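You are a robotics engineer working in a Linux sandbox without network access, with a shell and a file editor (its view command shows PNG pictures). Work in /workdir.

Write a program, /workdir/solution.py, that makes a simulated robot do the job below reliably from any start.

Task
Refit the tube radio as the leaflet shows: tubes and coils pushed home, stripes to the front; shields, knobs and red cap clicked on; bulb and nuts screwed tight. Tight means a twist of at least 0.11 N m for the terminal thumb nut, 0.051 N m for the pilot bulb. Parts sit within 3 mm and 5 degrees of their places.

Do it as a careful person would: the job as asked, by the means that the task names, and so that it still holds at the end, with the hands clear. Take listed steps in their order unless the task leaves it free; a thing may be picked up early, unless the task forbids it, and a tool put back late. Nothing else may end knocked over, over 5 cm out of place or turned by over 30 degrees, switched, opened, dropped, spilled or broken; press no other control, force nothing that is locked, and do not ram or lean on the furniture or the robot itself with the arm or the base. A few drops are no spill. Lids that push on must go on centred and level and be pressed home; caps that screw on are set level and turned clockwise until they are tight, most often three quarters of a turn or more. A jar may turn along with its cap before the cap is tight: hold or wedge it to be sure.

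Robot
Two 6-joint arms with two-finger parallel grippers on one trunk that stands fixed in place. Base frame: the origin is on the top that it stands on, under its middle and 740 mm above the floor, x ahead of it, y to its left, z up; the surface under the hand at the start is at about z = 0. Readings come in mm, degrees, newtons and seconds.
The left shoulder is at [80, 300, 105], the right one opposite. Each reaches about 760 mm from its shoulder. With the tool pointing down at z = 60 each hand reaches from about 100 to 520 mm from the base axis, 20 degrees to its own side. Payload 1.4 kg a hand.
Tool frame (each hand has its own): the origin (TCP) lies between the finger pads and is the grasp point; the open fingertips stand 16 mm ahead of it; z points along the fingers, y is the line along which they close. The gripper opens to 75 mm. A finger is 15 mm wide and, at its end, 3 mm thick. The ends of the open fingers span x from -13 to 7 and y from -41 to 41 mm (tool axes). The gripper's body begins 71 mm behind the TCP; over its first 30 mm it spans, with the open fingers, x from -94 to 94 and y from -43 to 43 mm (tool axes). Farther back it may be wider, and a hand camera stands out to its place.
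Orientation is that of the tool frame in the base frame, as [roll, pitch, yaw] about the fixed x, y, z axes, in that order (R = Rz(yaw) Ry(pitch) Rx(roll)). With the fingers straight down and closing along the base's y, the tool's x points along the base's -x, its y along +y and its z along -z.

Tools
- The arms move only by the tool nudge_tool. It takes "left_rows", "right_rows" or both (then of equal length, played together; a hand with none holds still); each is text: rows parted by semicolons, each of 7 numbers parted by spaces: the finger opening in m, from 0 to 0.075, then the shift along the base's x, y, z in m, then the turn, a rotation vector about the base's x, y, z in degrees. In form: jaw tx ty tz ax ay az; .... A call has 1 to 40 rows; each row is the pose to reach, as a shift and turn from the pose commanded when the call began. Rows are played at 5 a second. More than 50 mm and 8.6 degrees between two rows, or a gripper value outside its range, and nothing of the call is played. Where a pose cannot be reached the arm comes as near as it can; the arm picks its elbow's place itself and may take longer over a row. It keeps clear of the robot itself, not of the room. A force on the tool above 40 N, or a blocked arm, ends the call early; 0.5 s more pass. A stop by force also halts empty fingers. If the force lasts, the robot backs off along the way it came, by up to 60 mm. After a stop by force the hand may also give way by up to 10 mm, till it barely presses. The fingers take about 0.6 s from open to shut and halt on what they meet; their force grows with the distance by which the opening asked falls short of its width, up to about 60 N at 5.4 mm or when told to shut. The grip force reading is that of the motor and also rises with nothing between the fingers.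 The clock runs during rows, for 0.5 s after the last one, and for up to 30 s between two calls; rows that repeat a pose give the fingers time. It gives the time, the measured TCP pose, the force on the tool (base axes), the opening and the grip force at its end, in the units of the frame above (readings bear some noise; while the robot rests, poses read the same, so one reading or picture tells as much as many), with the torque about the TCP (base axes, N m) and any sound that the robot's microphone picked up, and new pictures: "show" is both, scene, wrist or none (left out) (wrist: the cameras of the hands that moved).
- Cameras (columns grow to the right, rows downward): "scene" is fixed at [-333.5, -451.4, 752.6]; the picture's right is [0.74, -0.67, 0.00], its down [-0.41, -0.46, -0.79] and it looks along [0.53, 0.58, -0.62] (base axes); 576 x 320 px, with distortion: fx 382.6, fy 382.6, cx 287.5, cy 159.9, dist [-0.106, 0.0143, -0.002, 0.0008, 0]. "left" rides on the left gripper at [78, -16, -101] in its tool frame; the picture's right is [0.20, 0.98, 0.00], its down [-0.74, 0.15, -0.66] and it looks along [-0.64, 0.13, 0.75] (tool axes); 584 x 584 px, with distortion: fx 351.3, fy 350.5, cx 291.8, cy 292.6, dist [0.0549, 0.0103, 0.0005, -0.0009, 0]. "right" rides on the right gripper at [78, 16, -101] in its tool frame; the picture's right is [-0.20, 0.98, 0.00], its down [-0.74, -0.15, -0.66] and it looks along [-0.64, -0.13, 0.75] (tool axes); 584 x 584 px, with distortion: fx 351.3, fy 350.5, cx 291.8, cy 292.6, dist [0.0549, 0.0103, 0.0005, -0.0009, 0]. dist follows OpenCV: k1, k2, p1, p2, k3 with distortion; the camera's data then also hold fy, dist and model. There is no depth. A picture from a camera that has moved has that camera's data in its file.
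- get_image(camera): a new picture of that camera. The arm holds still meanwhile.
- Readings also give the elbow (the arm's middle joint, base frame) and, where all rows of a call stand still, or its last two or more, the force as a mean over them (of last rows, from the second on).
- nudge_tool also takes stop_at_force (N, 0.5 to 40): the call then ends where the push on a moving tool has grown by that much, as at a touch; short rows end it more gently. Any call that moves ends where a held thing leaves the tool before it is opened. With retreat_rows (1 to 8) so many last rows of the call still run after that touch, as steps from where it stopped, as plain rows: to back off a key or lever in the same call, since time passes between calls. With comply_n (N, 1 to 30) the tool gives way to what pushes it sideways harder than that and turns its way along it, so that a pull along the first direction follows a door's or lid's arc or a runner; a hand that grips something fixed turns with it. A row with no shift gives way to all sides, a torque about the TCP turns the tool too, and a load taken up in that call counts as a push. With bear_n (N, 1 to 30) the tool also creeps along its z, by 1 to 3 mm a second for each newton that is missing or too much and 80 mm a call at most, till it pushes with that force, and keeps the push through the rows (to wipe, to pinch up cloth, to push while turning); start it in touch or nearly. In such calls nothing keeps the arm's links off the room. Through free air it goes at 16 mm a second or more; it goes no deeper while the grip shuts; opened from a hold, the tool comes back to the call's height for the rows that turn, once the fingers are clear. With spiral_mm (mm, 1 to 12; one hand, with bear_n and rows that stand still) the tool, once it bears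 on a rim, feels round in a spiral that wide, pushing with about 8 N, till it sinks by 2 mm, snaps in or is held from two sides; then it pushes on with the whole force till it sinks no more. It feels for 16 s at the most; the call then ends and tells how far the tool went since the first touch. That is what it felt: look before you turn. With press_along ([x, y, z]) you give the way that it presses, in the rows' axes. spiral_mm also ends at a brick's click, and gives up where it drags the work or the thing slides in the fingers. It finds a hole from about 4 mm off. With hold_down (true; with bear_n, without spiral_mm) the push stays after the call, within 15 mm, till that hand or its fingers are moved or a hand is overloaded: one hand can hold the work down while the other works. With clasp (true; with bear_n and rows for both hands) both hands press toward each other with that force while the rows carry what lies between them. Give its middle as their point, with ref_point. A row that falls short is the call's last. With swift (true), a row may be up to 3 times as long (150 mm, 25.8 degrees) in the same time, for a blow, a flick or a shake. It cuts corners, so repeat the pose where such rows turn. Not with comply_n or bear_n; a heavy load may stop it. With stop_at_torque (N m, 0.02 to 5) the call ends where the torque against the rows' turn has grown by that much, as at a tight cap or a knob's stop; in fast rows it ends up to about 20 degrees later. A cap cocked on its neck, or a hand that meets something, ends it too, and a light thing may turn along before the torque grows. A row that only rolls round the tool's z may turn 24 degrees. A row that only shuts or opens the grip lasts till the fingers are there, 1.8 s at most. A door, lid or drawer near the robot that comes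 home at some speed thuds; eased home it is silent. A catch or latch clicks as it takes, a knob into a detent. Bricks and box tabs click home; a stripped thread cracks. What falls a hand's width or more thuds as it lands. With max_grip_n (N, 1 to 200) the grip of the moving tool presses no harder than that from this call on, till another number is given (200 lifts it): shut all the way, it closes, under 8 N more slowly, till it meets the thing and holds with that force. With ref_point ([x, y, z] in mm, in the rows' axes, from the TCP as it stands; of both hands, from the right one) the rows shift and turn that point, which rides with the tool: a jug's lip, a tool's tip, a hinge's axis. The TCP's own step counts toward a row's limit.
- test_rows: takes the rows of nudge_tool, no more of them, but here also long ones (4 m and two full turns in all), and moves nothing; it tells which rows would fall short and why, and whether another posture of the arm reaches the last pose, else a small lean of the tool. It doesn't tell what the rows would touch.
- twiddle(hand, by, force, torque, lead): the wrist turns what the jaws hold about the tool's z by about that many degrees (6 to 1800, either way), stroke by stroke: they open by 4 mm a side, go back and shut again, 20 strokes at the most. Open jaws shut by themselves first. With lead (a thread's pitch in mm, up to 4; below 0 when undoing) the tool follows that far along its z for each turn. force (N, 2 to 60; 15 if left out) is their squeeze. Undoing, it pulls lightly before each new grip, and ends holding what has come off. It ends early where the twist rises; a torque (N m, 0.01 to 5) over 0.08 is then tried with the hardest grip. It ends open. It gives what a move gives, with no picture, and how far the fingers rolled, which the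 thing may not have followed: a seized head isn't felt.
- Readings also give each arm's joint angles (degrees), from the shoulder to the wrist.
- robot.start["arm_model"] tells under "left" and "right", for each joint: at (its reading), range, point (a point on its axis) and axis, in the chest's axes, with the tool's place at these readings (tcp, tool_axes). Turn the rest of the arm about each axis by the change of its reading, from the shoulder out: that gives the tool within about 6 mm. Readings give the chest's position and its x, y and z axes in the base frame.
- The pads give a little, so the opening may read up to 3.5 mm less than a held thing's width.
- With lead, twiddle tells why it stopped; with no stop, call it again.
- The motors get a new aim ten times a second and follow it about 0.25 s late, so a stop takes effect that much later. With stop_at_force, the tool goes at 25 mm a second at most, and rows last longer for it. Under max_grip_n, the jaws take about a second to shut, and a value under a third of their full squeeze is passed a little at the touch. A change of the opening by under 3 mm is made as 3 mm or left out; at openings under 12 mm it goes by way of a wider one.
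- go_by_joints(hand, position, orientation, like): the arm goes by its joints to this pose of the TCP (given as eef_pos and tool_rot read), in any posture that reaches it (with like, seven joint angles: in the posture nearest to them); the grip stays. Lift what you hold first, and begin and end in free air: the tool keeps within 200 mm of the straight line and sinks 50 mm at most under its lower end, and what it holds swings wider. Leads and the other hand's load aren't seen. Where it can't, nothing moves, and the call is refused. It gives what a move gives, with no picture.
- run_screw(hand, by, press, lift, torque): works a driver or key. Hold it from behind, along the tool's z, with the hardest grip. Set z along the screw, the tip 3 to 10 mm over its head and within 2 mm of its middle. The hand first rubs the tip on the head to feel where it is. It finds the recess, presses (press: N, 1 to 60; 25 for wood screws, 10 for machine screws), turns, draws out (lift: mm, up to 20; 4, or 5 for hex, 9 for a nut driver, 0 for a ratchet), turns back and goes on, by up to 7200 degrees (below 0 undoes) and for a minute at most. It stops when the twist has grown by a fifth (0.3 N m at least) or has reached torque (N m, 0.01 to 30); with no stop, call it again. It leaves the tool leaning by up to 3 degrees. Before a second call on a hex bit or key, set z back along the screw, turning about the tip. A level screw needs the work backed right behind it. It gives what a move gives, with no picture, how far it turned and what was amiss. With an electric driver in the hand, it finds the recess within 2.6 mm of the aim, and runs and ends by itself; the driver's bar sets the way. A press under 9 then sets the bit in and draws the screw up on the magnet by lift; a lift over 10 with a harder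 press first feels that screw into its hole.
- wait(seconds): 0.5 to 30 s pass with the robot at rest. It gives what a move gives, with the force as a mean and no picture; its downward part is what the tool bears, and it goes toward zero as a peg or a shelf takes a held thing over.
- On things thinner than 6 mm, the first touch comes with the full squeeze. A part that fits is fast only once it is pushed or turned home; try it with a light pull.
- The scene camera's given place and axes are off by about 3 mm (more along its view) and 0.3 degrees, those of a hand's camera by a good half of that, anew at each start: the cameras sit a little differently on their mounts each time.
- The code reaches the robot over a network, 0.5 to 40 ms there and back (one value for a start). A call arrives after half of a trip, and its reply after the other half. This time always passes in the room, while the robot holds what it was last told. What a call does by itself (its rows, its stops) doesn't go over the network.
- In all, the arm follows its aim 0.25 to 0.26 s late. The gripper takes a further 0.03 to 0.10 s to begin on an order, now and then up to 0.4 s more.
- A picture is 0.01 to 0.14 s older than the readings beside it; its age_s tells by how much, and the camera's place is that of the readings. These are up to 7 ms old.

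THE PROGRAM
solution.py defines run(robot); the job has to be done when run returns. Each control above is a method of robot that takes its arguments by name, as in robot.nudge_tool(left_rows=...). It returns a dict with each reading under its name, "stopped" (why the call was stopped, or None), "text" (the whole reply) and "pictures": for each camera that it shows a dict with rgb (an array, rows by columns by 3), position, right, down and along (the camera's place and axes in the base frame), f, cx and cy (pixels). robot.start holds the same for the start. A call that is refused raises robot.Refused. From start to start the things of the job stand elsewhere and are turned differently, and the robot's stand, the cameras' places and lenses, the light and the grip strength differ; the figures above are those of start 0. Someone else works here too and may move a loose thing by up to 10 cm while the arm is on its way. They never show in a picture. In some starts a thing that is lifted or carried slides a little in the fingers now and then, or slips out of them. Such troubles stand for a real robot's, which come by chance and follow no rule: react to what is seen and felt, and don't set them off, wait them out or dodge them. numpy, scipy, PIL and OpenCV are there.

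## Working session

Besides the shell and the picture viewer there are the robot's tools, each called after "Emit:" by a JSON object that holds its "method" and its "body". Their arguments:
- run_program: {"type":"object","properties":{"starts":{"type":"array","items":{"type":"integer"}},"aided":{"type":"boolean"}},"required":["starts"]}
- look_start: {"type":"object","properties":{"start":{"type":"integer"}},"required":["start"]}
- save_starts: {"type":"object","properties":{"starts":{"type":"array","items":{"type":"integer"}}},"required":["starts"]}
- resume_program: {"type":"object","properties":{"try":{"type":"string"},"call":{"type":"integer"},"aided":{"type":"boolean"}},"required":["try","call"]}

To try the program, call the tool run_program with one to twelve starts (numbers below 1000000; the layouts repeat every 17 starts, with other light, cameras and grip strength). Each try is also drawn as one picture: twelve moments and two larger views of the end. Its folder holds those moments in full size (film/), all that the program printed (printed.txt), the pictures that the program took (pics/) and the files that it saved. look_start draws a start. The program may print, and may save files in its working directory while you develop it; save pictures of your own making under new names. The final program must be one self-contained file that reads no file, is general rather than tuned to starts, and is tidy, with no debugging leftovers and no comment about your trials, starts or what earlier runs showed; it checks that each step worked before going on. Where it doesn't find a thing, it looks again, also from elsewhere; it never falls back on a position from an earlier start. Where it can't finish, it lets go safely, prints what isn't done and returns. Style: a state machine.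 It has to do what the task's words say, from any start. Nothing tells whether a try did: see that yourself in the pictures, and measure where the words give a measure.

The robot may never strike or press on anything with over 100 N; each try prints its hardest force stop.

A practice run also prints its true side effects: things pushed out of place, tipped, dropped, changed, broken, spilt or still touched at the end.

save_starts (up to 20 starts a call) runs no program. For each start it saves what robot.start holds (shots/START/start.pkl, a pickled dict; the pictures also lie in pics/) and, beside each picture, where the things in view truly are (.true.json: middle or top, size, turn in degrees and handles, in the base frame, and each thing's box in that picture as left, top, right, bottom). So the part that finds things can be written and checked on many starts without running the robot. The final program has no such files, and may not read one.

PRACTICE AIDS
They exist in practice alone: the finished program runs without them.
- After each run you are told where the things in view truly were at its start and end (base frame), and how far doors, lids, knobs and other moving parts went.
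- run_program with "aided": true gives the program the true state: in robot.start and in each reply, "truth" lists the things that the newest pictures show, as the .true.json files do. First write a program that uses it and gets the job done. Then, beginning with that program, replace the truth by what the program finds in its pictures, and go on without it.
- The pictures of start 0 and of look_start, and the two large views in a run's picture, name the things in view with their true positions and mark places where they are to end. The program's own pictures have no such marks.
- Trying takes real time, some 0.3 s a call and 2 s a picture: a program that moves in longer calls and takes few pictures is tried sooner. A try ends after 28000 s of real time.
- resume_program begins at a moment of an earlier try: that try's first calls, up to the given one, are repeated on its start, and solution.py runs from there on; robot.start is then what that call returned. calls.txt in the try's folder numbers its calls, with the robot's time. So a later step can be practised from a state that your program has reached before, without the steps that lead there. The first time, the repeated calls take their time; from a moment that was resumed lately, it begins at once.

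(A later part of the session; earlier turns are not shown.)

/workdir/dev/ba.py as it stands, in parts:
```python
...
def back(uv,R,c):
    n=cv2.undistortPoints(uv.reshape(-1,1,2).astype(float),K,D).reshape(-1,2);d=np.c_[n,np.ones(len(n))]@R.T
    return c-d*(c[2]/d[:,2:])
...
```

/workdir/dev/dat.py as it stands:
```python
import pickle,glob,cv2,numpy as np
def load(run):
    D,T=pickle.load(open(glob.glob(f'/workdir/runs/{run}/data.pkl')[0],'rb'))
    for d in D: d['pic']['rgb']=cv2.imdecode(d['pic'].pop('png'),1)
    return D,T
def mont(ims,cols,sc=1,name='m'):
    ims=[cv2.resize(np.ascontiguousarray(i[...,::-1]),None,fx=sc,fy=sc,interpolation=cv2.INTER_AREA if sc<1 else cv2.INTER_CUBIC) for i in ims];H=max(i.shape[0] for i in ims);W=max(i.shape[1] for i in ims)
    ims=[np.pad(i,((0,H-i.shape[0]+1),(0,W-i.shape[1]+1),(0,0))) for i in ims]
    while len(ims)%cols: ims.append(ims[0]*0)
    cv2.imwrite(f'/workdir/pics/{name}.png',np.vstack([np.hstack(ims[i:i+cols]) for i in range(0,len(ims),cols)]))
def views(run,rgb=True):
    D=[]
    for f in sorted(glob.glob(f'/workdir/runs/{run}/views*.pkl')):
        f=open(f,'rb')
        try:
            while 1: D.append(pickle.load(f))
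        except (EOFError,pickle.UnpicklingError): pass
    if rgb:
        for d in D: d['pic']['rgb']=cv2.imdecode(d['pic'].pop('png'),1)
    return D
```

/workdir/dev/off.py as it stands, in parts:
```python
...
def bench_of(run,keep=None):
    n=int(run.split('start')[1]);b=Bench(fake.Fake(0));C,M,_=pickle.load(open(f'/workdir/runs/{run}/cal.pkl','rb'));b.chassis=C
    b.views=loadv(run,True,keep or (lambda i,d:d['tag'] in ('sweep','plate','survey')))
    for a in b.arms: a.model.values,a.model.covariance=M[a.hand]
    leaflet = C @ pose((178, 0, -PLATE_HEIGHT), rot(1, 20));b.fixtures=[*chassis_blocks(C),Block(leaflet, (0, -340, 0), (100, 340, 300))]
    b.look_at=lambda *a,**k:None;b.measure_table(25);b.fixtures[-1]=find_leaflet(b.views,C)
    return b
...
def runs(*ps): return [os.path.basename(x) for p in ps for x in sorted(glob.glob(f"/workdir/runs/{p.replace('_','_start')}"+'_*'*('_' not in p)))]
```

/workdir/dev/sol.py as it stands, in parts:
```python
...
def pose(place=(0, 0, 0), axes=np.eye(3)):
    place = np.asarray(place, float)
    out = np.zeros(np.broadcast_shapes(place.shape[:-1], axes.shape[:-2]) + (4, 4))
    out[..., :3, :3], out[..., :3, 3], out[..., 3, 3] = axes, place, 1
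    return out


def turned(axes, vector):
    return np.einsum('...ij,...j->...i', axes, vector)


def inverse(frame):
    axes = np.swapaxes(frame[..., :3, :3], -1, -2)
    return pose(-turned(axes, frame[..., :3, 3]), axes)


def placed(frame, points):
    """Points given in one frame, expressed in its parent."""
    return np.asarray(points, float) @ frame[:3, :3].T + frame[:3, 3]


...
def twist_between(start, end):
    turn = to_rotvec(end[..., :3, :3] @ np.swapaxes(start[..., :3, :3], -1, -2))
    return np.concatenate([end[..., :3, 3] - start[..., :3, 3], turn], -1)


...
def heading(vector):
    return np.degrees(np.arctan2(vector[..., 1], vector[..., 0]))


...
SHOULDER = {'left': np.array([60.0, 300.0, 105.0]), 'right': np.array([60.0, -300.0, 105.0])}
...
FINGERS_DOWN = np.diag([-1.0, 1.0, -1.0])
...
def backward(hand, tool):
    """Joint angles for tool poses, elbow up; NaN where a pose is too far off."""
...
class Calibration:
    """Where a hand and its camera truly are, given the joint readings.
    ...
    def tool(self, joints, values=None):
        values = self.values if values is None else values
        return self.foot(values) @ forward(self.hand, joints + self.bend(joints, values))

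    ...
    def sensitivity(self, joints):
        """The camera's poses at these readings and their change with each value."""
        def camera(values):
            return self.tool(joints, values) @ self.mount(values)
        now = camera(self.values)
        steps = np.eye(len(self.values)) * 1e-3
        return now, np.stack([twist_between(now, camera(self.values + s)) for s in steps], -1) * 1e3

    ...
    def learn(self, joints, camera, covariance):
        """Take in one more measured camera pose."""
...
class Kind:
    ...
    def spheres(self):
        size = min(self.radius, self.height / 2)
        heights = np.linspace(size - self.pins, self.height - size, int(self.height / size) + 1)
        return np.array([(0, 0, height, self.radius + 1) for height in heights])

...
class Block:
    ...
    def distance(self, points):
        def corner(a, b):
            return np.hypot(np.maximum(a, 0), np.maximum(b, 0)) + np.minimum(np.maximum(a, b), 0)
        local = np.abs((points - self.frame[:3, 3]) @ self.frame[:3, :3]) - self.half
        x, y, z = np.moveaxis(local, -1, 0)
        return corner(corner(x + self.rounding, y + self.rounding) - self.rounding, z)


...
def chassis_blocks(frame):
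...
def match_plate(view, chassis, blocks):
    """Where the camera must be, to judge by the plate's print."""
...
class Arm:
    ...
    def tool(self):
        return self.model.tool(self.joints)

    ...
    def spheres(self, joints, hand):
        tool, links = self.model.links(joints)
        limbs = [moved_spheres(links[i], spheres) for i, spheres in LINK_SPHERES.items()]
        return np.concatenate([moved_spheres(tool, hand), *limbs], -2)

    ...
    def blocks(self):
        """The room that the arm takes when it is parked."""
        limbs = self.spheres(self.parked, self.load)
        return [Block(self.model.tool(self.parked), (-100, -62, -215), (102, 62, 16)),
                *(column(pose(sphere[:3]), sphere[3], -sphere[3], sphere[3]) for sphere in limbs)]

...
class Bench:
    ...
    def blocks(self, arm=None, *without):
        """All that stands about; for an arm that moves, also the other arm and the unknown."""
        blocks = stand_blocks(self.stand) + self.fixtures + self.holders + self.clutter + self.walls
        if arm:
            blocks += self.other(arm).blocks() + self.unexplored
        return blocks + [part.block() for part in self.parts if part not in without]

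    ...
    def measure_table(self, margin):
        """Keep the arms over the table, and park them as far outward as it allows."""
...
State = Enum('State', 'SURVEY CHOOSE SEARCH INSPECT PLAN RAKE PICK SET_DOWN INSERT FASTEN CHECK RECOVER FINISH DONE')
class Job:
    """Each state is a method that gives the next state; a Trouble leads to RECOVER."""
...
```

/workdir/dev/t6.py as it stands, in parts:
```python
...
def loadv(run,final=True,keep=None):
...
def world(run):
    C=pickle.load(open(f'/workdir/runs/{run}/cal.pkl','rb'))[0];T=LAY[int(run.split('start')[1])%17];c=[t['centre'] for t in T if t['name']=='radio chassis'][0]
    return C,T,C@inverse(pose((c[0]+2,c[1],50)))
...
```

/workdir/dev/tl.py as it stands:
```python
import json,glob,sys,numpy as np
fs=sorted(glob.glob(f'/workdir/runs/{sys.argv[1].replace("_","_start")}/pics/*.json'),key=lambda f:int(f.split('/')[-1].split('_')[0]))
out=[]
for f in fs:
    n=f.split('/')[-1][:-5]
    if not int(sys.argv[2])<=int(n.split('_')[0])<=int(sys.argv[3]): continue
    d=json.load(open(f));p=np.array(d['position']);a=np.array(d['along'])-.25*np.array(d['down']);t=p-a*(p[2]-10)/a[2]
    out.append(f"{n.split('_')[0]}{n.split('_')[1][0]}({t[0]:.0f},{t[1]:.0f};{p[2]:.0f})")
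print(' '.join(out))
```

View /workdir/pics/pm.png

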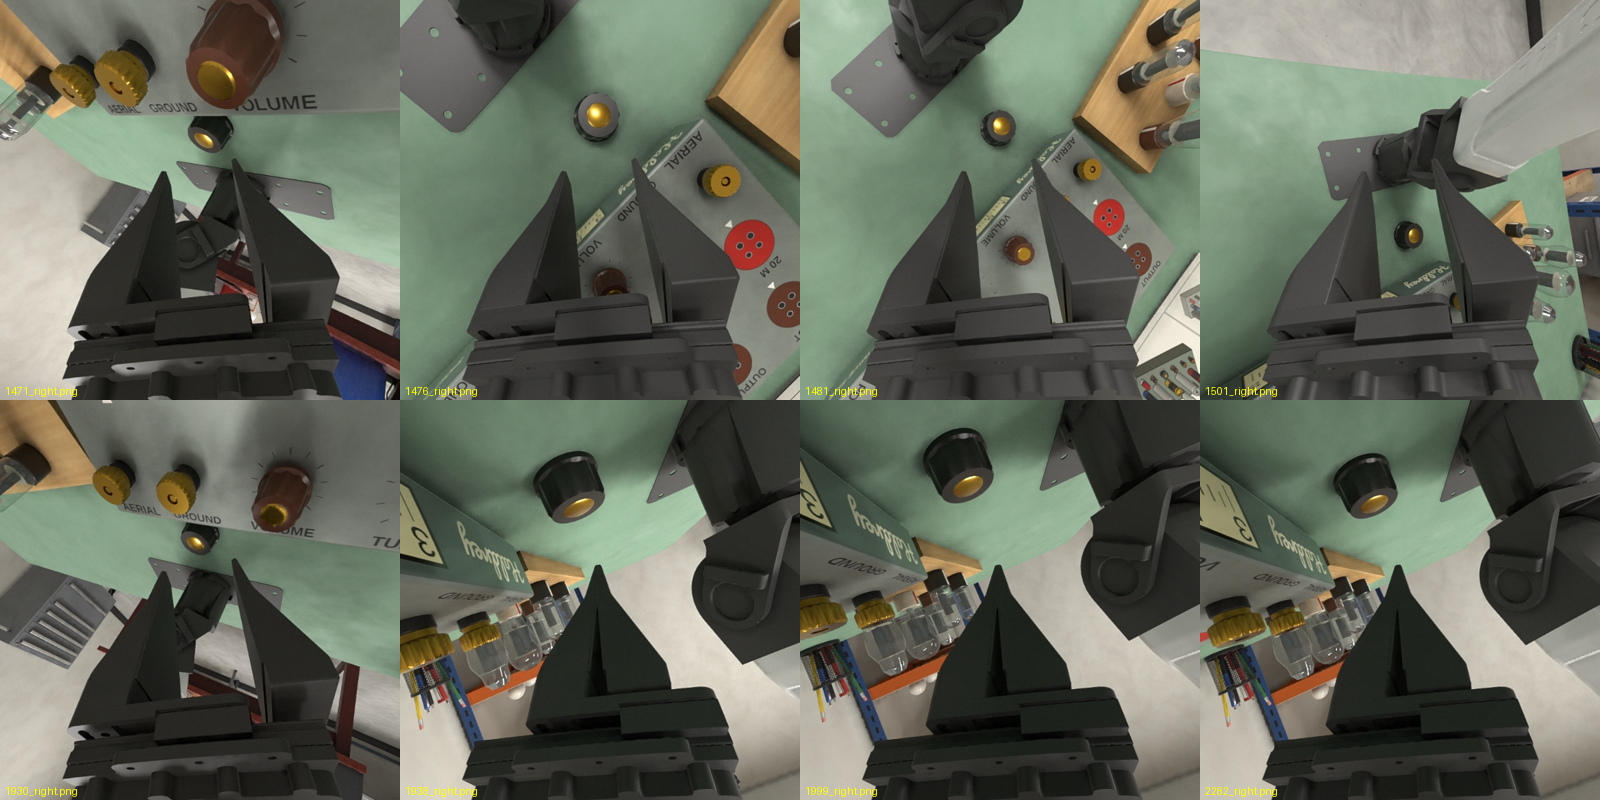

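```bash
cd /workdir/dev; cat > lim7.py <<'E'
_c = Job.choose
LIMIT[:] = 9000, 5
Job.choose = lambda s: State.FINISH if len(s.done) >= {186: 3}.get(int(os.getcwd().split('start')[1]), 7) or s.moves[s.step] > 9 else _c(s)
E
python build.py hook kk hook3 lim7; python tl.py 046_189 900 1190; cat ../src/20_kinematics.py
```

```text
916r(341,-2;219) 941r(341,-0;227) 950l(263,24;232) 958l(255,13;201) 982l(254,13;199) 998l(255,14;198) 1011l(253,11;195) 1028l(255,14;198) 1047l(251,11;194) 1063l(254,11;195) 1083l(252,12;195) 1095l(255,22;223) 1103r(208,-241;167) 1108r(207,-248;218) 1117r(210,-277;187) 1128r(208,-270;152) 1136r(213,-278;184) 1141r(441,429;119) 1149r(401,344;105) 1183r(427,407;118) 1189r(240,68;205)
# -------------------------------------------------------------------------------- kinematics

SHOULDER = {'left': np.array([60.0, 300.0, 105.0]), 'right': np.array([60.0, -300.0, 105.0])}
JOINT_AXES = (2, 1, 1, 1, 0, 2)
LINKS = np.array([[20, 0, 0], [0, 0, 264], [245, 0, 60], [0, 0, -74], [0, 0, 0],
                  [-44, 0, -166.3]])
LINK_MASSES = ((1, 1.47, (0, 0, 132)), (2, 0.98, (125, 0, 54)), (3, 0.47, (55, 0, -55)),
               (4, 0.4, (0, 0, -5)), (5, 0.7, (-15, 0, -75)))
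JOINT_LOW = np.array([-145.0, -84, -53, -174, -84, -114])
JOINT_HIGH = np.array([145.0, 114, 81, -4.5, 84, 114])
STIFFNESS = np.radians([80.0, 80, 80, 10, 10, 10])  # N m per degree
SAG = (0.03, 0.05, 0.35, 0.7)  # degrees per N m that the middle joints' readings miss
FINGERS_DOWN = np.diag([-1.0, 1.0, -1.0])


def chain(hand, joints):
    """The pose of the TCP, and each link's origin and axes, for joint angles (..., 6)."""
    axes, place, origins, frames = np.eye(3), SHOULDER[hand], [], []
    for i, axis in enumerate(JOINT_AXES):
        axes = axes @ rot(axis, joints[..., i])
        origins.append(np.broadcast_to(place, axes.shape[:-1]))
        frames.append(axes)
        place = place + axes @ LINKS[i]
    return pose(place, axes @ FINGERS_DOWN), origins, frames


def forward(hand, joints):
    return chain(hand, joints)[0]


def backward(hand, tool):
    """Joint angles for tool poses, elbow up; NaN where a pose is too far off."""
    axes = tool[..., :3, :3]
    wrist = tool[..., :3, 3] + axes @ LINKS[5] - SHOULDER[hand]
    swing = heading(wrist)
    rest = rot(2, -swing) @ axes @ FINGERS_DOWN
    lean = np.degrees(np.arcsin(np.clip(-rest[..., 1, 2], -1, 1)))
    pitch = np.arctan2(rest[..., 0, 2], rest[..., 2, 2])
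    roll = np.degrees(np.arctan2(rest[..., 1, 0], rest[..., 1, 1]))
    out = length(wrist[..., :2]) + 74 * np.sin(pitch) - 20
    up = wrist[..., 2] + 74 * np.cos(pitch)
    upper, fore, span = LINKS[1, 2], length(LINKS[2]), np.hypot(out, up)
    span = np.where((span > 30) & (span < upper + fore - 0.5), span, np.nan)
    at_shoulder = np.arccos((upper ** 2 + span ** 2 - fore ** 2) / (2 * upper * span))
    at_elbow = np.arccos((upper ** 2 + fore ** 2 - span ** 2) / (2 * upper * fore))
    shoulder = np.degrees(np.arctan2(out, up) - at_shoulder)
    elbow = 180 - np.degrees(at_elbow + np.arctan2(LINKS[2, 0], LINKS[2, 2]))
    return np.stack([swing, shoulder, elbow, np.degrees(pitch) - shoulder - elbow, lean, roll], -1)


def joint_room(joints):
    """Degrees left to the nearest joint limit; negative beyond one or out of reach."""
    return np.nan_to_num(np.minimum(joints - JOINT_LOW, JOINT_HIGH - joints).min(-1), nan=-99)


def joint_torques(hand, joints, force, point):
    """Torques (N m) about the joints from a force that acts at a point of the hand."""
    _, origins, frames = chain(hand, joints)
    return np.stack([np.sum(frames[i][..., axis] * np.cross(point - origins[i], force), -1) / 1000
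                     for i, axis in enumerate(JOINT_AXES)], -1)


def flex(hand, tool, point):
    """How far, in mm per N, the readings overrun a point of the hand that pushes down."""
    levers = joint_torques(hand, backward(hand, tool), UP, point)
    return 1000 * levers[..., 1:5] ** 2 @ np.radians(SAG)


def weight_torques(hand, joints):
    _, origins, frames = chain(hand, joints)
    out = np.zeros(np.shape(joints))
    for link, mass, centre in LINK_MASSES:
        at = origins[link] + frames[link] @ centre
        for i in range(1, link + 1):
            lever, axis = at - origins[i], frames[i][..., JOINT_AXES[i]]
            out[..., i] += 0.00981 * mass * (axis[..., 1] * lever[..., 0]
                                             - axis[..., 0] * lever[..., 1])
    return out


class Calibration:
    """Where a hand and its camera truly are, given the joint readings.

    The values are: shift (3) and tilt (2) of the arm's foot, joint offsets (6), sag per
    N m of weight (4) and play (4) of the middle joints, and the camera's twist on its mount (6).
    """
    EXPECTED = np.r_[np.zeros(11), SAG, np.full(4, 0.06), np.zeros(6)]
    SPREAD = np.r_[25, 25, 8, 0.6, 1.2, 3, 1, 1, 3, 3, 3, 0.02, 0.04, 0.15, 0.25,
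                   np.full(4, 0.08), 1.2, 1.2, 1.2, 0.12, 0.12, 0.12]
    NOISE = np.diag([0.3, 0.3, 0.2, 0.07, 0.07, 0.07]) ** 2

    def __init__(self, hand, given_mount):
        self.hand, self.given_mount = hand, given_mount
        self.values = self.EXPECTED.copy()
        self.covariance = np.diag(self.SPREAD ** 2)
        self.sightings = []

    def foot(self, values):
        axes = from_rotvec([values[3], values[4], 0])
        return pose(values[:3] + SHOULDER[self.hand] - axes @ SHOULDER[self.hand], axes)

    def bend(self, joints, values):
        load = weight_torques(self.hand, joints)
        return (values[5:11] + np.r_[0, values[11:15], 0] * load
                + np.r_[0, values[15:19], 0] * np.tanh(load / 0.05))

    def tool(self, joints, values=None):
        values = self.values if values is None else values
        return self.foot(values) @ forward(self.hand, joints + self.bend(joints, values))

    def links(self, joints):
        """The true poses of the tool and of each link."""
        tool, origins, frames = chain(self.hand, joints + self.bend(joints, self.values))
        foot = self.foot(self.values)
        return foot @ tool, [foot @ pose(*link) for link in zip(origins, frames)]

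    def mount(self, values=None):
        return twisted(self.given_mount, (self.values if values is None else values)[19:])

    def joints(self, tool):
        """The readings at which the hand truly has these poses."""
        true = backward(self.hand, inverse(self.foot(self.values)) @ tool)
        return true - self.bend(true - self.values[5:11], self.values)

    def sensitivity(self, joints):
        """The camera's poses at these readings and their change with each value."""
        def camera(values):
            return self.tool(joints, values) @ self.mount(values)
        now = camera(self.values)
        steps = np.eye(len(self.values)) * 1e-3
        return now, np.stack([twist_between(now, camera(self.values + s)) for s in steps], -1) * 1e3

    def doubt(self, joints):
        """Covariance of the camera's pose at these readings."""
        change = self.sensitivity(joints)[1]
        return change @ self.covariance @ np.swapaxes(change, -1, -2) + self.NOISE

    def learn(self, joints, camera, covariance):
        """Take in one more measured camera pose."""
        whiten = np.linalg.inv(np.linalg.cholesky(covariance + self.NOISE))
        self.sightings.append((joints, camera, whiten))
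        joints, cameras, whiten = (np.array(column) for column in zip(*self.sightings))
        for step in range(3):
            now, change = self.sensitivity(joints)
            miss, change = turned(whiten, twist_between(now, cameras)), whiten @ change
            robust = step > 0 or len(joints) > 6
            weight = 1 / (1 + robust * np.sum(miss ** 2, -1) / 30)
            normal = np.einsum('n,nij,nik->jk', weight, change, change) + np.diag(self.SPREAD ** -2)
            pull = (np.einsum('n,nij,ni->j', weight, change, miss)
                    + (self.EXPECTED - self.values) / self.SPREAD ** 2)
            self.covariance = np.linalg.inv(normal)
            self.values = self.values + self.covariance @ pull
```

Emit:
{"method": "run_program", "body": {"starts": [186,189], "aided": true}}

```text
start 186: the program ran to its end; ended at 1204 s after 1280 calls; force stops 0; side effects: none; picture: runs/047_start186/film.png
truly, at the start (base frame, mm): terminal thumb nut middle [491.0, 299.0, 7.0], turned -99.0 degrees; pilot bulb middle [514.0, -173.0, 8.0], turned 23.0 degrees; red bulb cap middle [481.0, 213.0, 14.0], turned 18.0 degrees; small knob middle [175.0, 74.0, 10.0], turned 83.0 degrees; large knob middle [189.0, -211.0, 10.0], turned 136.0 degrees; small knob middle [562.0, 31.0, 10.0], turned -45.0 degrees; red coil middle [381.0, -62.0, 41.0], turned -82.0 degrees; yellow coil middle [389.0, -121.0, 41.0], turned -82.0 degrees; blue coil middle [373.0, -2.0, 41.0], turned -82.0 degrees; slim tube middle [282.0, 640.0, 50.0], turned -83.0 degrees; tube shield middle [69.0, 120.0, 20.0], turned 158.0 degrees; tube shield middle [229.0, 15.0, 20.0], turned 172.0 degrees; power tube middle [364.0, 544.0, 62.0], turned -83.0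 degrees; radio chassis middle [325.0, 260.0, 53.0], turned -90.0 degrees; leaflet middle [619.0, 280.0, 133.0], turned -90.0 degrees; speaker middle [630.0, -300.0, 80.0], turned -102.0 degrees
truly, at the end (base frame, mm): terminal thumb nut middle [257.0, 412.0, 63.0], turned -171.0 degrees; terminal thumb nut middle [257.0, 362.0, 63.0], turned 132.0 degrees; pilot bulb middle [257.0, 112.0, 67.0], turned 103.0 degrees; small knob middle [175.0, 74.0, 10.0], turned 83.0 degrees; yellow coil middle [389.0, -121.0, 41.0], turned -82.0 degrees; slim tube middle [282.0, 640.0, 50.0], turned -83.0 degrees; slim tube middle [291.0, 570.0, 50.0], turned -83.0 degrees; tube shield middle [69.0, 120.0, 20.0], turned 158.0 degrees; tube shield middle [229.0, 15.0, 20.0], turned 172.0 degrees; power tube middle [348.0, 683.0, 62.0], turned -83.0 degrees; power tube middle [364.0, 544.0, 62.0], turned -83.0 degrees; rectifier tube middle [356.0, 613.0, 63.0], turned -83.0 degrees; tube holder middle [321.0, 609.0, 10.0], turned -83.0 degrees; radio chassis middle [325.0, 260.0, 53.0], turned -90.0 degrees; coil holder middle [384.0, -86.0, 10.0], turned -82.0 degrees; speaker middle [630.0, -300.0, 80.0], turned -102.0 degrees
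SURVEY: stopped in row 25 (right hand): the arm was blocked (forearm on the other arm); the commanded pose is now the measured one.
Looking from elsewhere, as there is no free way for the arm.
INSERT: stopped in row 5 (right hand): the held thing left the tool; the commanded pose is now the measured one.
The pilot bulb is not where it was.
Not done: red cap, large knob, small knob, small knob, blue coil, yellow coil, red coil, slim tube, slim tube, tube shield, tube shield, rectifier tube, power tube, power tube.

start 189: the program ran to its end; ended at 2751 s after 2451 calls; force stops 0; side effects: none; picture: runs/047_start189/film.png
truly, at the start (base frame, mm): terminal thumb nut middle [477.0, 236.0, 7.0], turned 56.0 degrees; terminal thumb nut middle [389.0, 397.0, 7.0], turned 157.0 degrees; pilot bulb middle [238.0, -128.0, 8.0], turned 66.0 degrees; small knob middle [486.0, -13.0, 10.0], turned -76.0 degrees; large knob middle [165.0, 292.0, 10.0], turned 95.0 degrees; small knob middle [450.0, -372.0, 10.0], turned -17.0 degrees; red coil middle [415.0, -150.0, 41.0], turned -90.0 degrees; yellow coil middle [492.0, -253.0, 17.0], turned -90.0 degrees; blue coil middle [415.0, -90.0, 41.0], turned -90.0 degrees; slim tube middle [242.0, 449.0, 50.0], turned -79.0 degrees; tube shield middle [303.0, -204.0, 20.0], turned -55.0 degrees; tube shield middle [331.0, -97.0, 20.0], turned 133.0 degrees; power tube middle [317.0, 428.0, 62.0], turned -79.0 degrees; rectifier tube middle [304.0, 496.0, 63.0], turned -79.0 degrees; coil holder middle [415.0, -175.0, 10.0], turned -90.0 degrees; radio chassis middle [325.0, 160.0, 53.0], turned -90.0 degrees
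truly, at the end (base frame, mm): terminal thumb nut middle [257.0, 262.0, 63.0], turned -45.0 degrees; terminal thumb nut middle [257.0, 312.0, 63.0], turned 115.0 degrees; red bulb cap middle [257.0, 12.0, 70.0], turned -109.0 degrees; small knob middle [257.0, 72.0, 63.0], turned -128.0 degrees; large knob middle [165.0, 292.0, 10.0], turned 95.0 degrees; small knob middle [257.0, 202.0, 63.0], turned 40.0 degrees; red coil middle [415.0, -150.0, 41.0], turned -90.0 degrees; yellow coil middle [492.0, -253.0, 17.0], turned -90.0 degrees; blue coil middle [415.0, -90.0, 41.0], turned -90.0 degrees; slim tube middle [228.0, 517.0, 50.0], turned -79.0 degrees; slim tube middle [242.0, 449.0, 50.0], turned -79.0 degrees; tube shield middle [303.0, -204.0, 20.0], turned -55.0 degrees; tube shield middle [331.0, -97.0, 20.0], turned 133.0 degrees; power tube middle [290.0, 565.0, 62.0], turned -79.0 degrees; power tube middle [317.0, 428.0, 62.0], turned -79.0 degrees; rectifier tube middle [304.0, 496.0, 63.0], turned -79.0 degrees
The large knob is not where it was.
The large knob is not where it was.
The large knob is not where it was.
The large knob is not where it was.
Looking from elsewhere, as there is no free way for the arm.
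The large knob is not where it was.
The large knob is not where it was.
The large knob is not where it was.
The large knob is not where it was.
The large knob is not where it was.
The large knob is not where it was.
Not done: large knob, blue coil, yellow coil, red coil, slim tube, slim tube, tube shield, tube shield, rectifier tube, power tube, power tube.
```

```bash
cd /workdir/runs; grep -B4 -A6 "STOP right stopped in row 25" 047_start186/log.txt | cut -c1-260; grep -A42 -m1 "^MOVE pilot" 047_start186/log.txt | cut -c1-200; echo ======; grep -m1 stock 047_start189/log.txt; grep ^stand 047_start189/log.txt; sed -n '/^DONE 4/,$p' 047_start189/log.txt | grep -E "larkno|insp|^MOVE|^DONE" | cut -c1-230 | head -40
```

```text
  refused right [44.8 28.5 -29.2 -34.5 33.1 -89.6] [87.7 39.9 -30.9 -23.2 -46.2 60.3]
  refused right [46. 14.6 -13.9 -32.4 26.7 -84.1] [87.7 39.9 -30.9 -23.2 -46.2 60.3]
  refused right [84.8 29.1 -49.4 -33.5 -46.3 38.] [87.7 39.9 -30.9 -23.2 -46.2 60.3]
  refused right [34.7 13.6 -26.7 -23.7 35.7 -84.2] [87.7 39.9 -30.9 -23.2 -46.2 60.3]
  STOP right stopped in row 25 (right hand): the arm was blocked (forearm on the other arm); the commanded pose is now the measured one [80. 33.4 -44.8 -41. -32.2 91.2] [0.1 -1. -0.5]
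TROUBLE survey None Trouble('stopped in row 25 (right hand): the arm was blocked (forearm on the other arm); the commanded pose is now the measured one')
 RECOVER  117.5 real 94 cpu 4
 SURVEY  117.5 real 94 cpu 4
   look [392.3 32.3 55.] (30, 'left', '[7.7 66.3 229.9]')
   look [509.5 -162.6 55.] (31, 'right', '[-62. 32.3 283.2]')
   look [519.7 -397.7 55.] (32, 'right', '[-190.6 12.4 221.1]')
MOVE pilot bulb 860 cost 9.7 right pitch -54 [485.2 -165.4 7.5] -> [230. 120. 52.] True wider 0 cpu 0.1
 PICK  859.6 real 894 cpu 63
  refit 99 [-4.6 -4.3 -0.7 0. -0. -1.2] 0.79 False T[6.6 4.4 1.2] y23/114 t90/90
 PLAN s8 865.3 real 897 cpu 63
MOVE pilot bulb 865 cost 9.9 right pitch -54 [480.4 -169.4 6.8] -> [230. 120. 52.] True wider 0 cpu 0.1
 PICK  865.3 real 897 cpu 63
  refit 100 [-0.1 0.1 -0.2 -0. -0. -0.5] 0.80 False T[6.7 4.2 1.3] y23/113 t90/90
  refit 101 [-1.3 -0.8 -0.6 -0. 0. -0.3] 0.79 False T[8.1 5. 1.9] y23/113 t90/90
  close [1.9 -0. -0.3 -0.2 0.1 0.2] 11.9 trim [0.1 0.2 -5.]
  meas 102 [-0.9 0. -0.6 -0. -0.6 -0.] 0.89/9 T[8.1 5.1 0.8] y76/-78 t90/90 
 INSERT  876.8 real 907 cpu 63
  meas 103 [0.5 -0.1 0.3 0. 0.3 0.] 0.69/8 T[3.2 -0.1 -4.5] y-180/-90 t6/0 
  plate [-2.1 1.2 0.7 -0.3 0.2 -0.1]
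  meas 104 [-0.3 -0. -0.1 0. -0.1 -0.] 0.70/8 T[4.1 -0.5 -5.] y-180/-90 t6/0 
  plate [-2.5 1.4 0.8 -0.3 0.3 -0.1]
  line [-0.5 -0.1 -1.4] trim [1.7 -0.8 -4.2] 891
   push 5 [1.6 -0.1 13.3 0. -0.8] [0.9 -0.2 4.8] 
   push 3 [2.2 -0.3 13.9 0. -1.2] [0.8 0.7 2.6] 
   push 1 [1.9 -0.3 14.5 0.1 -1.] [-1.1 4.2 1.3] 
  touched [0. 0. -3.8]
  meas 105 [1. 0.2 0.7 -0.1 0.9 -0.] 0.77/8 T[3.2 0.3 -1.3] y-179/-90 t6/1 
  plate [-2.1 0.8 0.8 -0.4 0.4 -0.2]
  STOP right stopped in row 5 (right hand): the held thing left the tool; the commanded pose is now the measured one [83.6 34.2 -1.8 -35.9 -52.9 102.8] [-0.5 2.2 0.9]
TROUBLE insert pilot bulb Trouble('stopped in row 5 (right hand): the held thing left the tool; the commanded pose is now the measured one')
 RECOVER  906.1 real 937 cpu 64
   look [227.4 119.5 20.] (106, 'right', '[-31.1 -88.6 264.7]')
   look [227.4 119.5 20.] (107, 'left', '[-17.1 117.5 258.]')
  stock -pilbul59![238. 120. 86.] missing ['pilot bulb']
 SEARCH  919.1 real 951 cpu 69
   look [190. -118. 10.] (108, 'right', '[10. -0.4 242.]')
  stock missing ['pilot bulb']
   look [442. 74. 10.] (109, 'right', '[-56.3 2.6 237.2]')
  stock missing ['pilot bulb']
   look [-32. 98. 10.] (110, 'right', '[4.8 9.1 240.4]')
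  stock missing ['pilot bulb']
   look [40. 38. 10.] (111, 'right', '[5.8 6.3 238.7]')
  stock missing ['pilot bulb']
   look [442. 272. 10.] (112, 'left', '[5.6 5.1 241.3]')
  stock +pilbul53![371. 221. 58.] missing []
 CHOOSE s9 968.4 real 1000 cpu 91
 INSPECT  968.4 real 1000 cpu 91
   look [370.9 221. 57.5] (113, 'left', '[22.7 -69.5 152.7]')
   look [370.9 221. 57.5] (114, 'left', '[14.7 35.4 166.8]')
======
  stock +redcoi78 +thunut77 +thunut73 +smakno73 +pilbul73 +redcap70 +smakno70 +blucoi70 +powtub64 +slitub61 +slitub61 +yelcoi60 +tubshi56 +tubshi54 +rectub46 +powtub45 +larkno30![571. -539. 18.] +tubshi40![789. -87. 20.] missing []
stand [0. 0.] clutter [('[-16. -456.]', '[108. 88.]'), ('[644. 600.]', '[244. 148.]'), ('[688. -436.]', '[128. 104.]')] leaflet [76. 213. 150.] holders ['[66. 106.]', '[33. 116.]']
DONE 4 red cap 1146 True T[0. -0. 0.5] y-109/-82 t0/0
  insp 123 0.73 (0.77, '[-0.5 -0.3 0.]', 'T[1.9 0.1 -0.1] y-17/-90 t0/0')
MOVE small knob 1154 cost 4.4 right pitch 36 [530. -373.8 10.1] -> [260.8 167.8 53.] True wider 0 cpu 0.1
DONE 5 small knob 1252 True T[0. 0. -0.] y40/-82 t0/0
  insp 132 0.70 (0.77, '[-0.5 -0.4 0.]', 'T[0.9 0.1 -0.1] y-76/-90 t0/0')
MOVE small knob 1267 cost 2.2 left pitch 30 [516.6 -13.3 10.1] -> [278.9 39.1 53.] True wider 0 cpu 0.2
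DONE 6 small knob 1318 True T[0. 0. -0.] y-128/-82 t0/0
  stock -larkno30![571. -539. 18.] missing ['large knob']
  insp 140 0.30 None
  stock +larkno31![555. -541. 18.] missing []
  stock -larkno31![555. -541. 18.] missing ['large knob']
  insp 144 0.31 None
  stock +larkno27![163. -345. 18.] missing []
  stock -larkno27![163. -345. 18.] missing ['large knob']
  insp 185 0.27 None
  stock +larkno30![154. -322. 18.] missing []
  stock -larkno30![154. -322. 18.] missing ['large knob']
  insp 191 0.30 None
  stock +redcoi77 +blucoi71 +slitub64 +powtub59 +slitub55 +tubshi55 +tubshi50 +yelcoi50![542. -251. 17.] +powtub45 +rectub45 +larkno29![470. -549. 18.] +tubshi44![789. -84. 20.] -redcoi77 -blucoi70 -slitub64 -slitub58 -yelcoi56 -p
  stock -larkno29![470. -549. 18.] missing ['large knob']
  insp 227 0.29 None
  stock +larkno27![-86. 175. 18.] missing []
  stock -larkno27![-86. 175. 18.] missing ['large knob']
  insp 279 0.27 None
  stock +larkno30![48. 355. 18.] missing []
  stock -larkno30![48. 355. 18.] missing ['large knob']
  insp 283 0.30 None
  stock +larkno32![-98. 445. 18.] +tubshi41![-73. 349. 20.] missing []
  stock -larkno32![-98. 445. 18.] missing ['large knob']
  insp 287 0.32 None
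  stock +larkno28![527. -541. 18.] missing []
  stock -larkno28![527. -541. 18.] missing ['large knob']
  insp 294 0.28 None
  stock +larkno40![544. -537. 18.] missing []
  stock -larkno40![544. -537. 18.] missing ['large knob']
  insp 298 0.40 None
  stock +larkno28![25. 213. 18.] missing []
```

```bash
cd /workdir/dev; export OMP_NUM_THREADS=1 OPENBLAS_NUM_THREADS=1; cat > g1.py <<'E'
from off import *
Y=[]
for run in runs('024','026','028','033','036','040','042','047'):
    try: C,T,W=world(run)
    except FileNotFoundError: continue
    M=pickle.load(open(f'/workdir/runs/{run}/cal.pkl','rb'))[1]
    f=[placed(inverse(W),SHOULDER[h]+M[h][0][:3]) for h in SHOULDER]
    Y.append(np.r_[heading(C[:3,0]),W[:2,3],heading(f[0]-f[1])-90,(f[0]-SHOULDER['left']),(f[1]-SHOULDER['right']),M['left'][0][5],M['right'][0][5]])
    if Y[-1][0] or run[:3]=='047': print(run,Y[-1])
Y=np.array(Y);print(len(Y),'\n',Y.mean(0),'\n',Y.std(0),'\n',np.abs(Y).max(0))
b=bench_of('047_start186',lambda i,d:i<30);L,R=b.arms
b.measure_table(-130);print(L.parked)
for sw in (0,20,40,60):
  for roll in (-90,0,90):
    L.parked=np.r_[sw,L.RAISED,roll]
    print(sw,roll,[ (np.round(min(bl.distance(s[:3])-s[3] for bl in L.blocks() for s in R.spheres(np.array(q,float),np.zeros((0,4))))),) for q in ([80,33.4,-44.8,-41,-32,91],[87.7,39.9,-30.9,-23,-46,60])])
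print([(v.number,v.model.hand[0],v.joints) for v in b.views[16:]])
E
python g1.py; grep -n -B40 "STOP right stopped in row 25" ../runs/047_start186/log.txt | cut -c1-200
```

```text
047_start186 [  0.  -27.    8.   -0.8 -14.1   2.8   2.  -22.9  -3.4   2.2  -0.3   0.1]
047_start189 [  8.   34.5 -68.   -0.8   5.9  -5.8  -2.8  -2.    1.8  -0.9   7.2   8.2]
61 
 [ 0.1 -0.6 -2.4  0.1  1.4 -0.8 -2.6  2.6 -0.5 -2.   0.1  0.2] 
 [ 1.  14.1 18.2  1.1 10.9  3.   2.  10.8  2.4  2.6  1.   1.1] 
 [ 8.  34.5 68.   3.  24.   8.1  7.3 22.9  4.9  8.4  7.2  8.2]
[ 60. -20.  -4.  -8.   0.   0.]
0 -90 [(np.float64(25.0),), (np.float64(12.0),)]
0 0 [(np.float64(16.0),), (np.float64(12.0),)]
0 90 [(np.float64(-18.0),), (np.float64(12.0),)]
20 -90 [(np.float64(64.0),), (np.float64(5.0),)]
20 0 [(np.float64(41.0),), (np.float64(5.0),)]
20 90 [(np.float64(27.0),), (np.float64(5.0),)]
40 -90 [(np.float64(69.0),), (np.float64(-8.0),)]
40 0 [(np.float64(58.0),), (np.float64(-8.0),)]
40 90 [(np.float64(69.0),), (np.float64(-8.0),)]
60 -90 [(np.float64(56.0),), (np.float64(-24.0),)]
60 0 [(np.float64(56.0),), (np.float64(-24.0),)]
60 90 [(np.float64(56.0),), (np.float64(-24.0),)]
[(16, 'l', array([   5.4,  -36.5,   30.3,  -16.3,    1.5, -104.7])), (17, 'l', array([ 36.8, -25.2,  41.4, -14.8, -49.1,  19.9])), (18, 'r', array([ 44.8,  28.5, -19.2, -34.5,  33.1, -89.6])), (19, 'r', array([ 81.7,  27.4, -16.8, -35.9, -33. ,  53. ])), (20, 'r', array([ 56.8,  39.7, -49.2, -12.1,  14.2,  42.5])), (21, 'r', array([  75. ,   36. ,  -25.9,  -54.5,  -16.6, -112.7])), (22, 'r', array([  65. ,   19.5,   -0.6,  -63.9,    0.9, -107. ])), (23, 'r', array([ 50.3,  47. , -50.1, -23.8,  31.9, -92.4])), (24, 'r', array([  61.5,   37.7,  -45.8,  -14.8,    1. , -106.5])), (25, 'r', array([ 53.8,  49.1, -45.6, -42.3,  33.8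, -77. ])), (26, 'r', array([ 81.2,  40.4, -27.2, -23.9, -44.2,  89.2])), (27, 'r', array([ 54.1,  42.8, -45.4, -23.4,  18.2,  84.7])), (28, 'r', array([ 40.6,  38.5, -33.7, -21.8,  35.3, -82.5])), (29, 'r', array([ 64.6,  24.6, -16.3, -36.2, -12.5, -35.8]))]
1- SURVEY  0.0 real 0 cpu 0
2-  refused right [44.8 28.5 -19.2 -34.5 33.1 -89.6] [87.7 32.9 -30.9 -23.2 -46.2 60.3]
3-  refused right [44.8 21.5 -19.2 -34.5 33.1 -89.6] [87.7 39.9 -30.9 -23.2 -46.2 60.3]
4-  refused right [44.8 28.5 -29.2 -34.5 33.1 -89.6] [87.7 39.9 -30.9 -23.2 -46.2 60.3]
5-  refused right [46. 14.6 -13.9 -32.4 26.7 -84.1] [87.7 39.9 -30.9 -23.2 -46.2 60.3]
6-  refused right [84.8 29.1 -49.4 -33.5 -46.3 38.] [87.7 39.9 -30.9 -23.2 -46.2 60.3]
7-  refused right [34.7 13.6 -26.7 -23.7 35.7 -84.2] [87.7 39.9 -30.9 -23.2 -46.2 60.3]
8:  STOP right stopped in row 25 (right hand): the arm was blocked (forearm on the other arm); the commanded pose is now the measured one [80. 33.4 -44.8 -41. -32.2 91.2] [0.1 -1. -0.5]
```

```bash
cd /workdir/dev; export OMP_NUM_THREADS=1 OPENBLAS_NUM_THREADS=1; cat > g2.py <<'E'
# collect sightings of the calibration, and later plate sightings
from off import *
out={}
for run in runs(*sys.argv[2:]):
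    try: C,T,W=world(run)
    except FileNotFoundError: continue
    L=open(f'/workdir/runs/{run}/log.txt').read();n0=int(re.findall(r"look \[.*?\] \((\d+), '",L)[0])
    V=loadv(run,True,lambda i,d:6<=i<n0);S={h:[] for h in SHOULDER};M={}
    for v in V:
        v.model.covariance*=1e-4;m=match_plate(v,C,chassis_blocks(C)[1:]);M[v.model.hand]=(v.model.given_mount,v.model.values)
        if m.found>60 and m.share>.6: S[v.model.hand].append((v.joints,m.frame,m.covariance))
    out[run]=(C,W,S,M)
pickle.dump(out,open(sys.argv[1],'wb'))
E
python g2.py S1.pkl 024 028 033 047 & python g2.py S2.pkl 026 036 040 042; wait
cat > g3.py <<'E'
from t6 import *
D={**pickle.load(open('S1.pkl','rb')),**pickle.load(open('S2.pkl','rb'))}
def solve(h,M,S,back,spread,exp=None):
    m=Calibration(h,M[h][0]);m.SPREAD=spread
    if exp is not None: m.EXPECTED=exp
    S=[(j,back@c,k) for j,c,k in S[h]]
    m.sightings=[(j,c,np.linalg.inv(np.linalg.cholesky(k+m.NOISE))) for j,c,k in S[:4]];m.learn(*S[4])
    m.sightings+=[(j,c,np.linalg.inv(np.linalg.cholesky(k+m.NOISE))) for j,c,k in S[5:-1]];m.learn(*S[-1])
    J,Cs,Wh=(np.array(c) for c in zip(*m.sightings));m.chi=np.sum(turned(Wh,twist_between(m.sensitivity(J)[0],Cs))**2);m.pri=np.sum(((m.values-m.EXPECTED)/spread)**2)
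    return m
if __name__=='__main__':
  for name,sp in (('loose',(25,25,8,.6,1.2,3)),('tight',(1,1,8,.6,1.2,3)),('tight2',(1,1,1,.2,.2,1))):
    s=Calibration.SPREAD.copy();s[:6]=sp;R=[solve(h,M,S,inverse(W),s) for C,W,S,M in D.values() for h in SHOULDER]
    print(name,'chi',np.percentile([m.chi for m in R],[10,50,90,100]),'prior',np.percentile([m.pri for m in R],[10,50,90,100]))
    V=np.array([m.values for m in R]);np.set_printoptions(precision=2);print(V.mean(0),'\n',V.std(0),'\n',np.sqrt(np.mean([np.diag(m.covariance) for m in R],0)), '\ncorr l/r',[round(np.corrcoef(V[::2,i],V[1::2,i])[0,1],2) for i in range(11)])
E
python g3.py
```

```text
Traceback (most recent call last):
  File "/workdir/dev/g3.py", line 13, in <module>
    s=Calibration.SPREAD.copy();s[:6]=sp;R=[solve(h,M,S,inverse(W),s) for C,W,S,M in D.values() for h in SHOULDER]
                                            ~~~~~^^^^^^^^^^^^^^^^^^^^
  File "/workdir/dev/g3.py", line 4, in solve
    m=Calibration(h,M[h][0]);m.SPREAD=spread
                    ~^^^
KeyError: 'left'
```

```bash
cd /workdir/dev; export OMP_NUM_THREADS=1 OPENBLAS_NUM_THREADS=1; sed -i "2a D={k:v for k,v in D.items() if all(len(s)>7 for s in v[2].values())};print(len(D))" g3.py; python g3.py
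```

```text
52
loose chi [ 18.   30.9  66.3 337. ] prior [ 5.6  9.2 19.2 32.8]
[ 1.7  -0.63 -2.3  -0.04 -0.95 -0.02  0.26 -0.22  0.28  0.12 -0.31  0.04  0.04  0.35  0.67  0.06  0.06  0.09  0.07 -0.68 -0.05 -0.21 -0.02 -0.    0.  ] 
 [11.27  2.72  2.39  0.18  0.31  0.39  0.31  0.31  2.63  1.46  2.04  0.01  0.01  0.06  0.09  0.    0.    0.03  0.04  1.69  1.16  1.5   0.1   0.11  0.02] 
 [0.61 0.59 1.33 0.13 0.1  0.07 0.21 0.33 0.26 0.04 0.14 0.01 0.04 0.09 0.19 0.08 0.08 0.06 0.04 0.17 0.3  0.54 0.04 0.04 0.12] 
corr l/r [np.float64(0.38), np.float64(-0.22), np.float64(0.32), np.float64(0.03), np.float64(0.14), np.float64(-0.05), np.float64(-0.17), np.float64(-0.07), np.float64(0.34), np.float64(-0.09), np.float64(0.33)]
tight chi [ 25.76  48.41 168.45 584.34] prior [ 14.83  64.75 183.45 362.05]
[ 1.55 -0.41 -1.96 -0.04 -0.94 -0.01  0.32 -0.24  0.22  0.12 -0.31  0.03  0.05  0.35  0.64  0.06  0.06  0.09  0.07 -0.7  -0.06 -0.03 -0.02 -0.    0.  ] 
 [8.01 1.99 2.53 0.19 0.32 0.52 0.54 0.34 2.23 1.45 2.12 0.02 0.03 0.08 0.17 0.   0.   0.03 0.04 1.68 1.16 2.07 0.1  0.11 0.02] 
 [0.52 0.48 1.22 0.13 0.1  0.06 0.2  0.33 0.26 0.04 0.14 0.01 0.04 0.09 0.19 0.08 0.08 0.06 0.04 0.18 0.3  0.5  0.04 0.04 0.12] 
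corr l/r [np.float64(0.42), np.float64(-0.16), np.float64(-0.22), np.float64(-0.01), np.float64(0.07), np.float64(-0.1), np.float64(-0.06), np.float64(-0.2), np.float64(0.34), np.float64(-0.09), np.float64(0.24)]
tight2 chi [ 27.47  51.92 194.59 539.5 ] prior [ 24.36  88.52 207.35 399.11]
[ 1.08 -0.5  -0.74 -0.06 -0.75 -0.01  0.22 -0.11  0.01  0.11 -0.31  0.03  0.05  0.33  0.49  0.06  0.06  0.09  0.05 -0.72 -0.06 -0.05 -0.02 -0.01  0.  ] 
 [8.2  2.08 0.9  0.13 0.26 0.51 0.47 0.36 2.35 1.46 2.13 0.02 0.03 0.08 0.17 0.   0.   0.03 0.04 1.68 1.14 1.96 0.11 0.11 0.02] 
 [0.48 0.43 0.78 0.1  0.09 0.06 0.18 0.3  0.18 0.04 0.14 0.01 0.04 0.09 0.18 0.08 0.08 0.06 0.04 0.18 0.3  0.46 0.04 0.04 0.12] 
corr l/r [np.float64(0.41), np.float64(-0.28), np.float64(-0.06), np.float64(-0.13), np.float64(0.17), np.float64(-0.12), np.float64(-0.1), np.float64(-0.34), np.float64(0.33), np.float64(-0.09), np.float64(0.25)]
```

```bash
cd /workdir/dev; export OMP_NUM_THREADS=1 OPENBLAS_NUM_THREADS=1; cat > g4.py <<'E'
from g3 import *
R=[solve(h,M,S,inverse(W),Calibration.SPREAD) for C,W,S,M in D.values() for h in SHOULDER]
V=np.array([m.values for m in R]);np.set_printoptions(precision=2)
for s in (0,1):
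  v=V[s::2];A=np.c_[v[:,[8,9,10,19,20,21]],np.ones(len(v))]
  for i in range(8):
    c=np.linalg.lstsq(A,v[:,i],rcond=None)[0];print(s,i,c,'res',round((v[:,i]-A@c).std(),2),'of',round(v[:,i].std(),2))
for h,s in zip(SHOULDER,(0,1)):
  for p in ((397,300,120),(300,150,60),(300,0,60),(200,500,60),(500,300,60)):
    t=pose(np.multiply(p,(1,1-2*s,1)),FINGERS_DOWN);E=np.array([(m.tool(backward(h,t))-t)[:3,3] for m in R[s::2]]);print(h,p,E.mean(0),E.std(0))
print([(k,h,round(m.chi),len(m.sightings)) for (k,h),m in zip([(k,h) for k in D for h in 'lr'],R) if m.chi>70])
i=2*list(D).index('047_start186')+1;print(V[i],R[i].chi)
E
python g4.py
```

```text
52
0 0 [ 4.47 -0.23  0.25 -0.01 -0.18  0.04  0.55] res 1.24 of 11.24
0 1 [-0.14 -1.24  0.72  0.06 -0.19 -0.1   0.12] res 0.94 of 3.0
0 2 [-0.65  0.02  0.2   0.    0.2  -0.19 -2.49] res 1.09 of 2.11
0 3 [ 0.01 -0.06  0.03  0.03  0.02  0.02 -0.04] res 0.13 of 0.19
0 4 [-0.04 -0.07 -0.07  0.04 -0.    0.05 -1.04] res 0.28 of 0.33
0 5 [-0.   -0.25 -0.02 -0.01  0.04 -0.01 -0.06] res 0.15 of 0.4
0 6 [ 0.01  0.09  0.06 -0.04  0.03 -0.07  0.32] res 0.28 of 0.33
0 7 [ 0.07 -0.06  0.04 -0.01 -0.01  0.01 -0.28] res 0.27 of 0.34
1 0 [ 4.09 -0.14  0.15  0.13  0.05  0.24  0.98] res 1.08 of 11.24
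1 1 [ 0.21 -1.18  0.69 -0.03  0.1   0.24 -0.54] res 0.66 of 2.4
1 2 [-0.87 -0.2   0.14 -0.   -0.07  0.06 -1.73] res 1.26 of 2.62
1 3 [-0.01 -0.04  0.    0.02 -0.04 -0.03 -0.02] res 0.13 of 0.16
1 4 [-0.03  0.01 -0.04 -0.02 -0.02  0.   -0.86] res 0.21 of 0.25
1 5 [-0.02 -0.26 -0.02 -0.   -0.01 -0.02  0.04] res 0.11 of 0.37
1 6 [ 0.   -0.02  0.04  0.01 -0.03 -0.04  0.14] res 0.24 of 0.26
1 7 [-0.04 -0.02  0.04  0.02  0.01  0.01 -0.09] res 0.21 of 0.24
left (397, 300, 120) [-0.27  0.01  0.06] [0.4  0.9  0.68]
left (300, 150, 60) [ 0.57  1.   -0.59] [1.66 5.13 0.69]
left (300, 0, 60) [ 0.94  1.45 -2.39] [3.7  8.17 1.14]
left (200, 500, 60) [ 0.74 -1.52 -2.09] [4.32 8.84 1.44]
left (500, 300, 60) [-0.05 -0.18 -0.3 ] [0.5  0.84 0.88]
right (397, 300, 120) [-0.28 -0.27  0.09] [0.53 0.89 0.98]
right (300, 150, 60) [ 0.26 -2.08 -0.57] [2.07 5.12 0.61]
right (300, 0, 60) [ 0.88 -3.02 -2.31] [4.28 7.85 0.85]
right (200, 500, 60) [ 1.37  2.19 -1.55] [3.9  8.4  1.39]
right (500, 300, 60) [-0.01 -0.22 -0.33] [0.67 0.99 1.28]
[('028_start82', 'r', 72, 12), ('028_start84', 'r', 270, 12), ('033_start101', 'r', 242, 12), ('047_start186', 'r', 337, 12), ('047_start189', 'r', 91, 12), ('026_start60', 'l', 301, 12), ('026_start65', 'r', 75, 12), ('026_start67', 'r', 318, 12), ('036_start128', 'l', 97, 12), ('040_start162', 'l', 74, 12)]
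[-23.06  -3.23   2.2    0.43  -0.25   0.07  -0.01   0.14  -5.42  -0.07  -2.25   0.07   0.03   0.27   0.94   0.06   0.06   0.06   0.08   1.46   1.53  -2.93  -0.08   0.03  -0.02] 336.95807684025976
```

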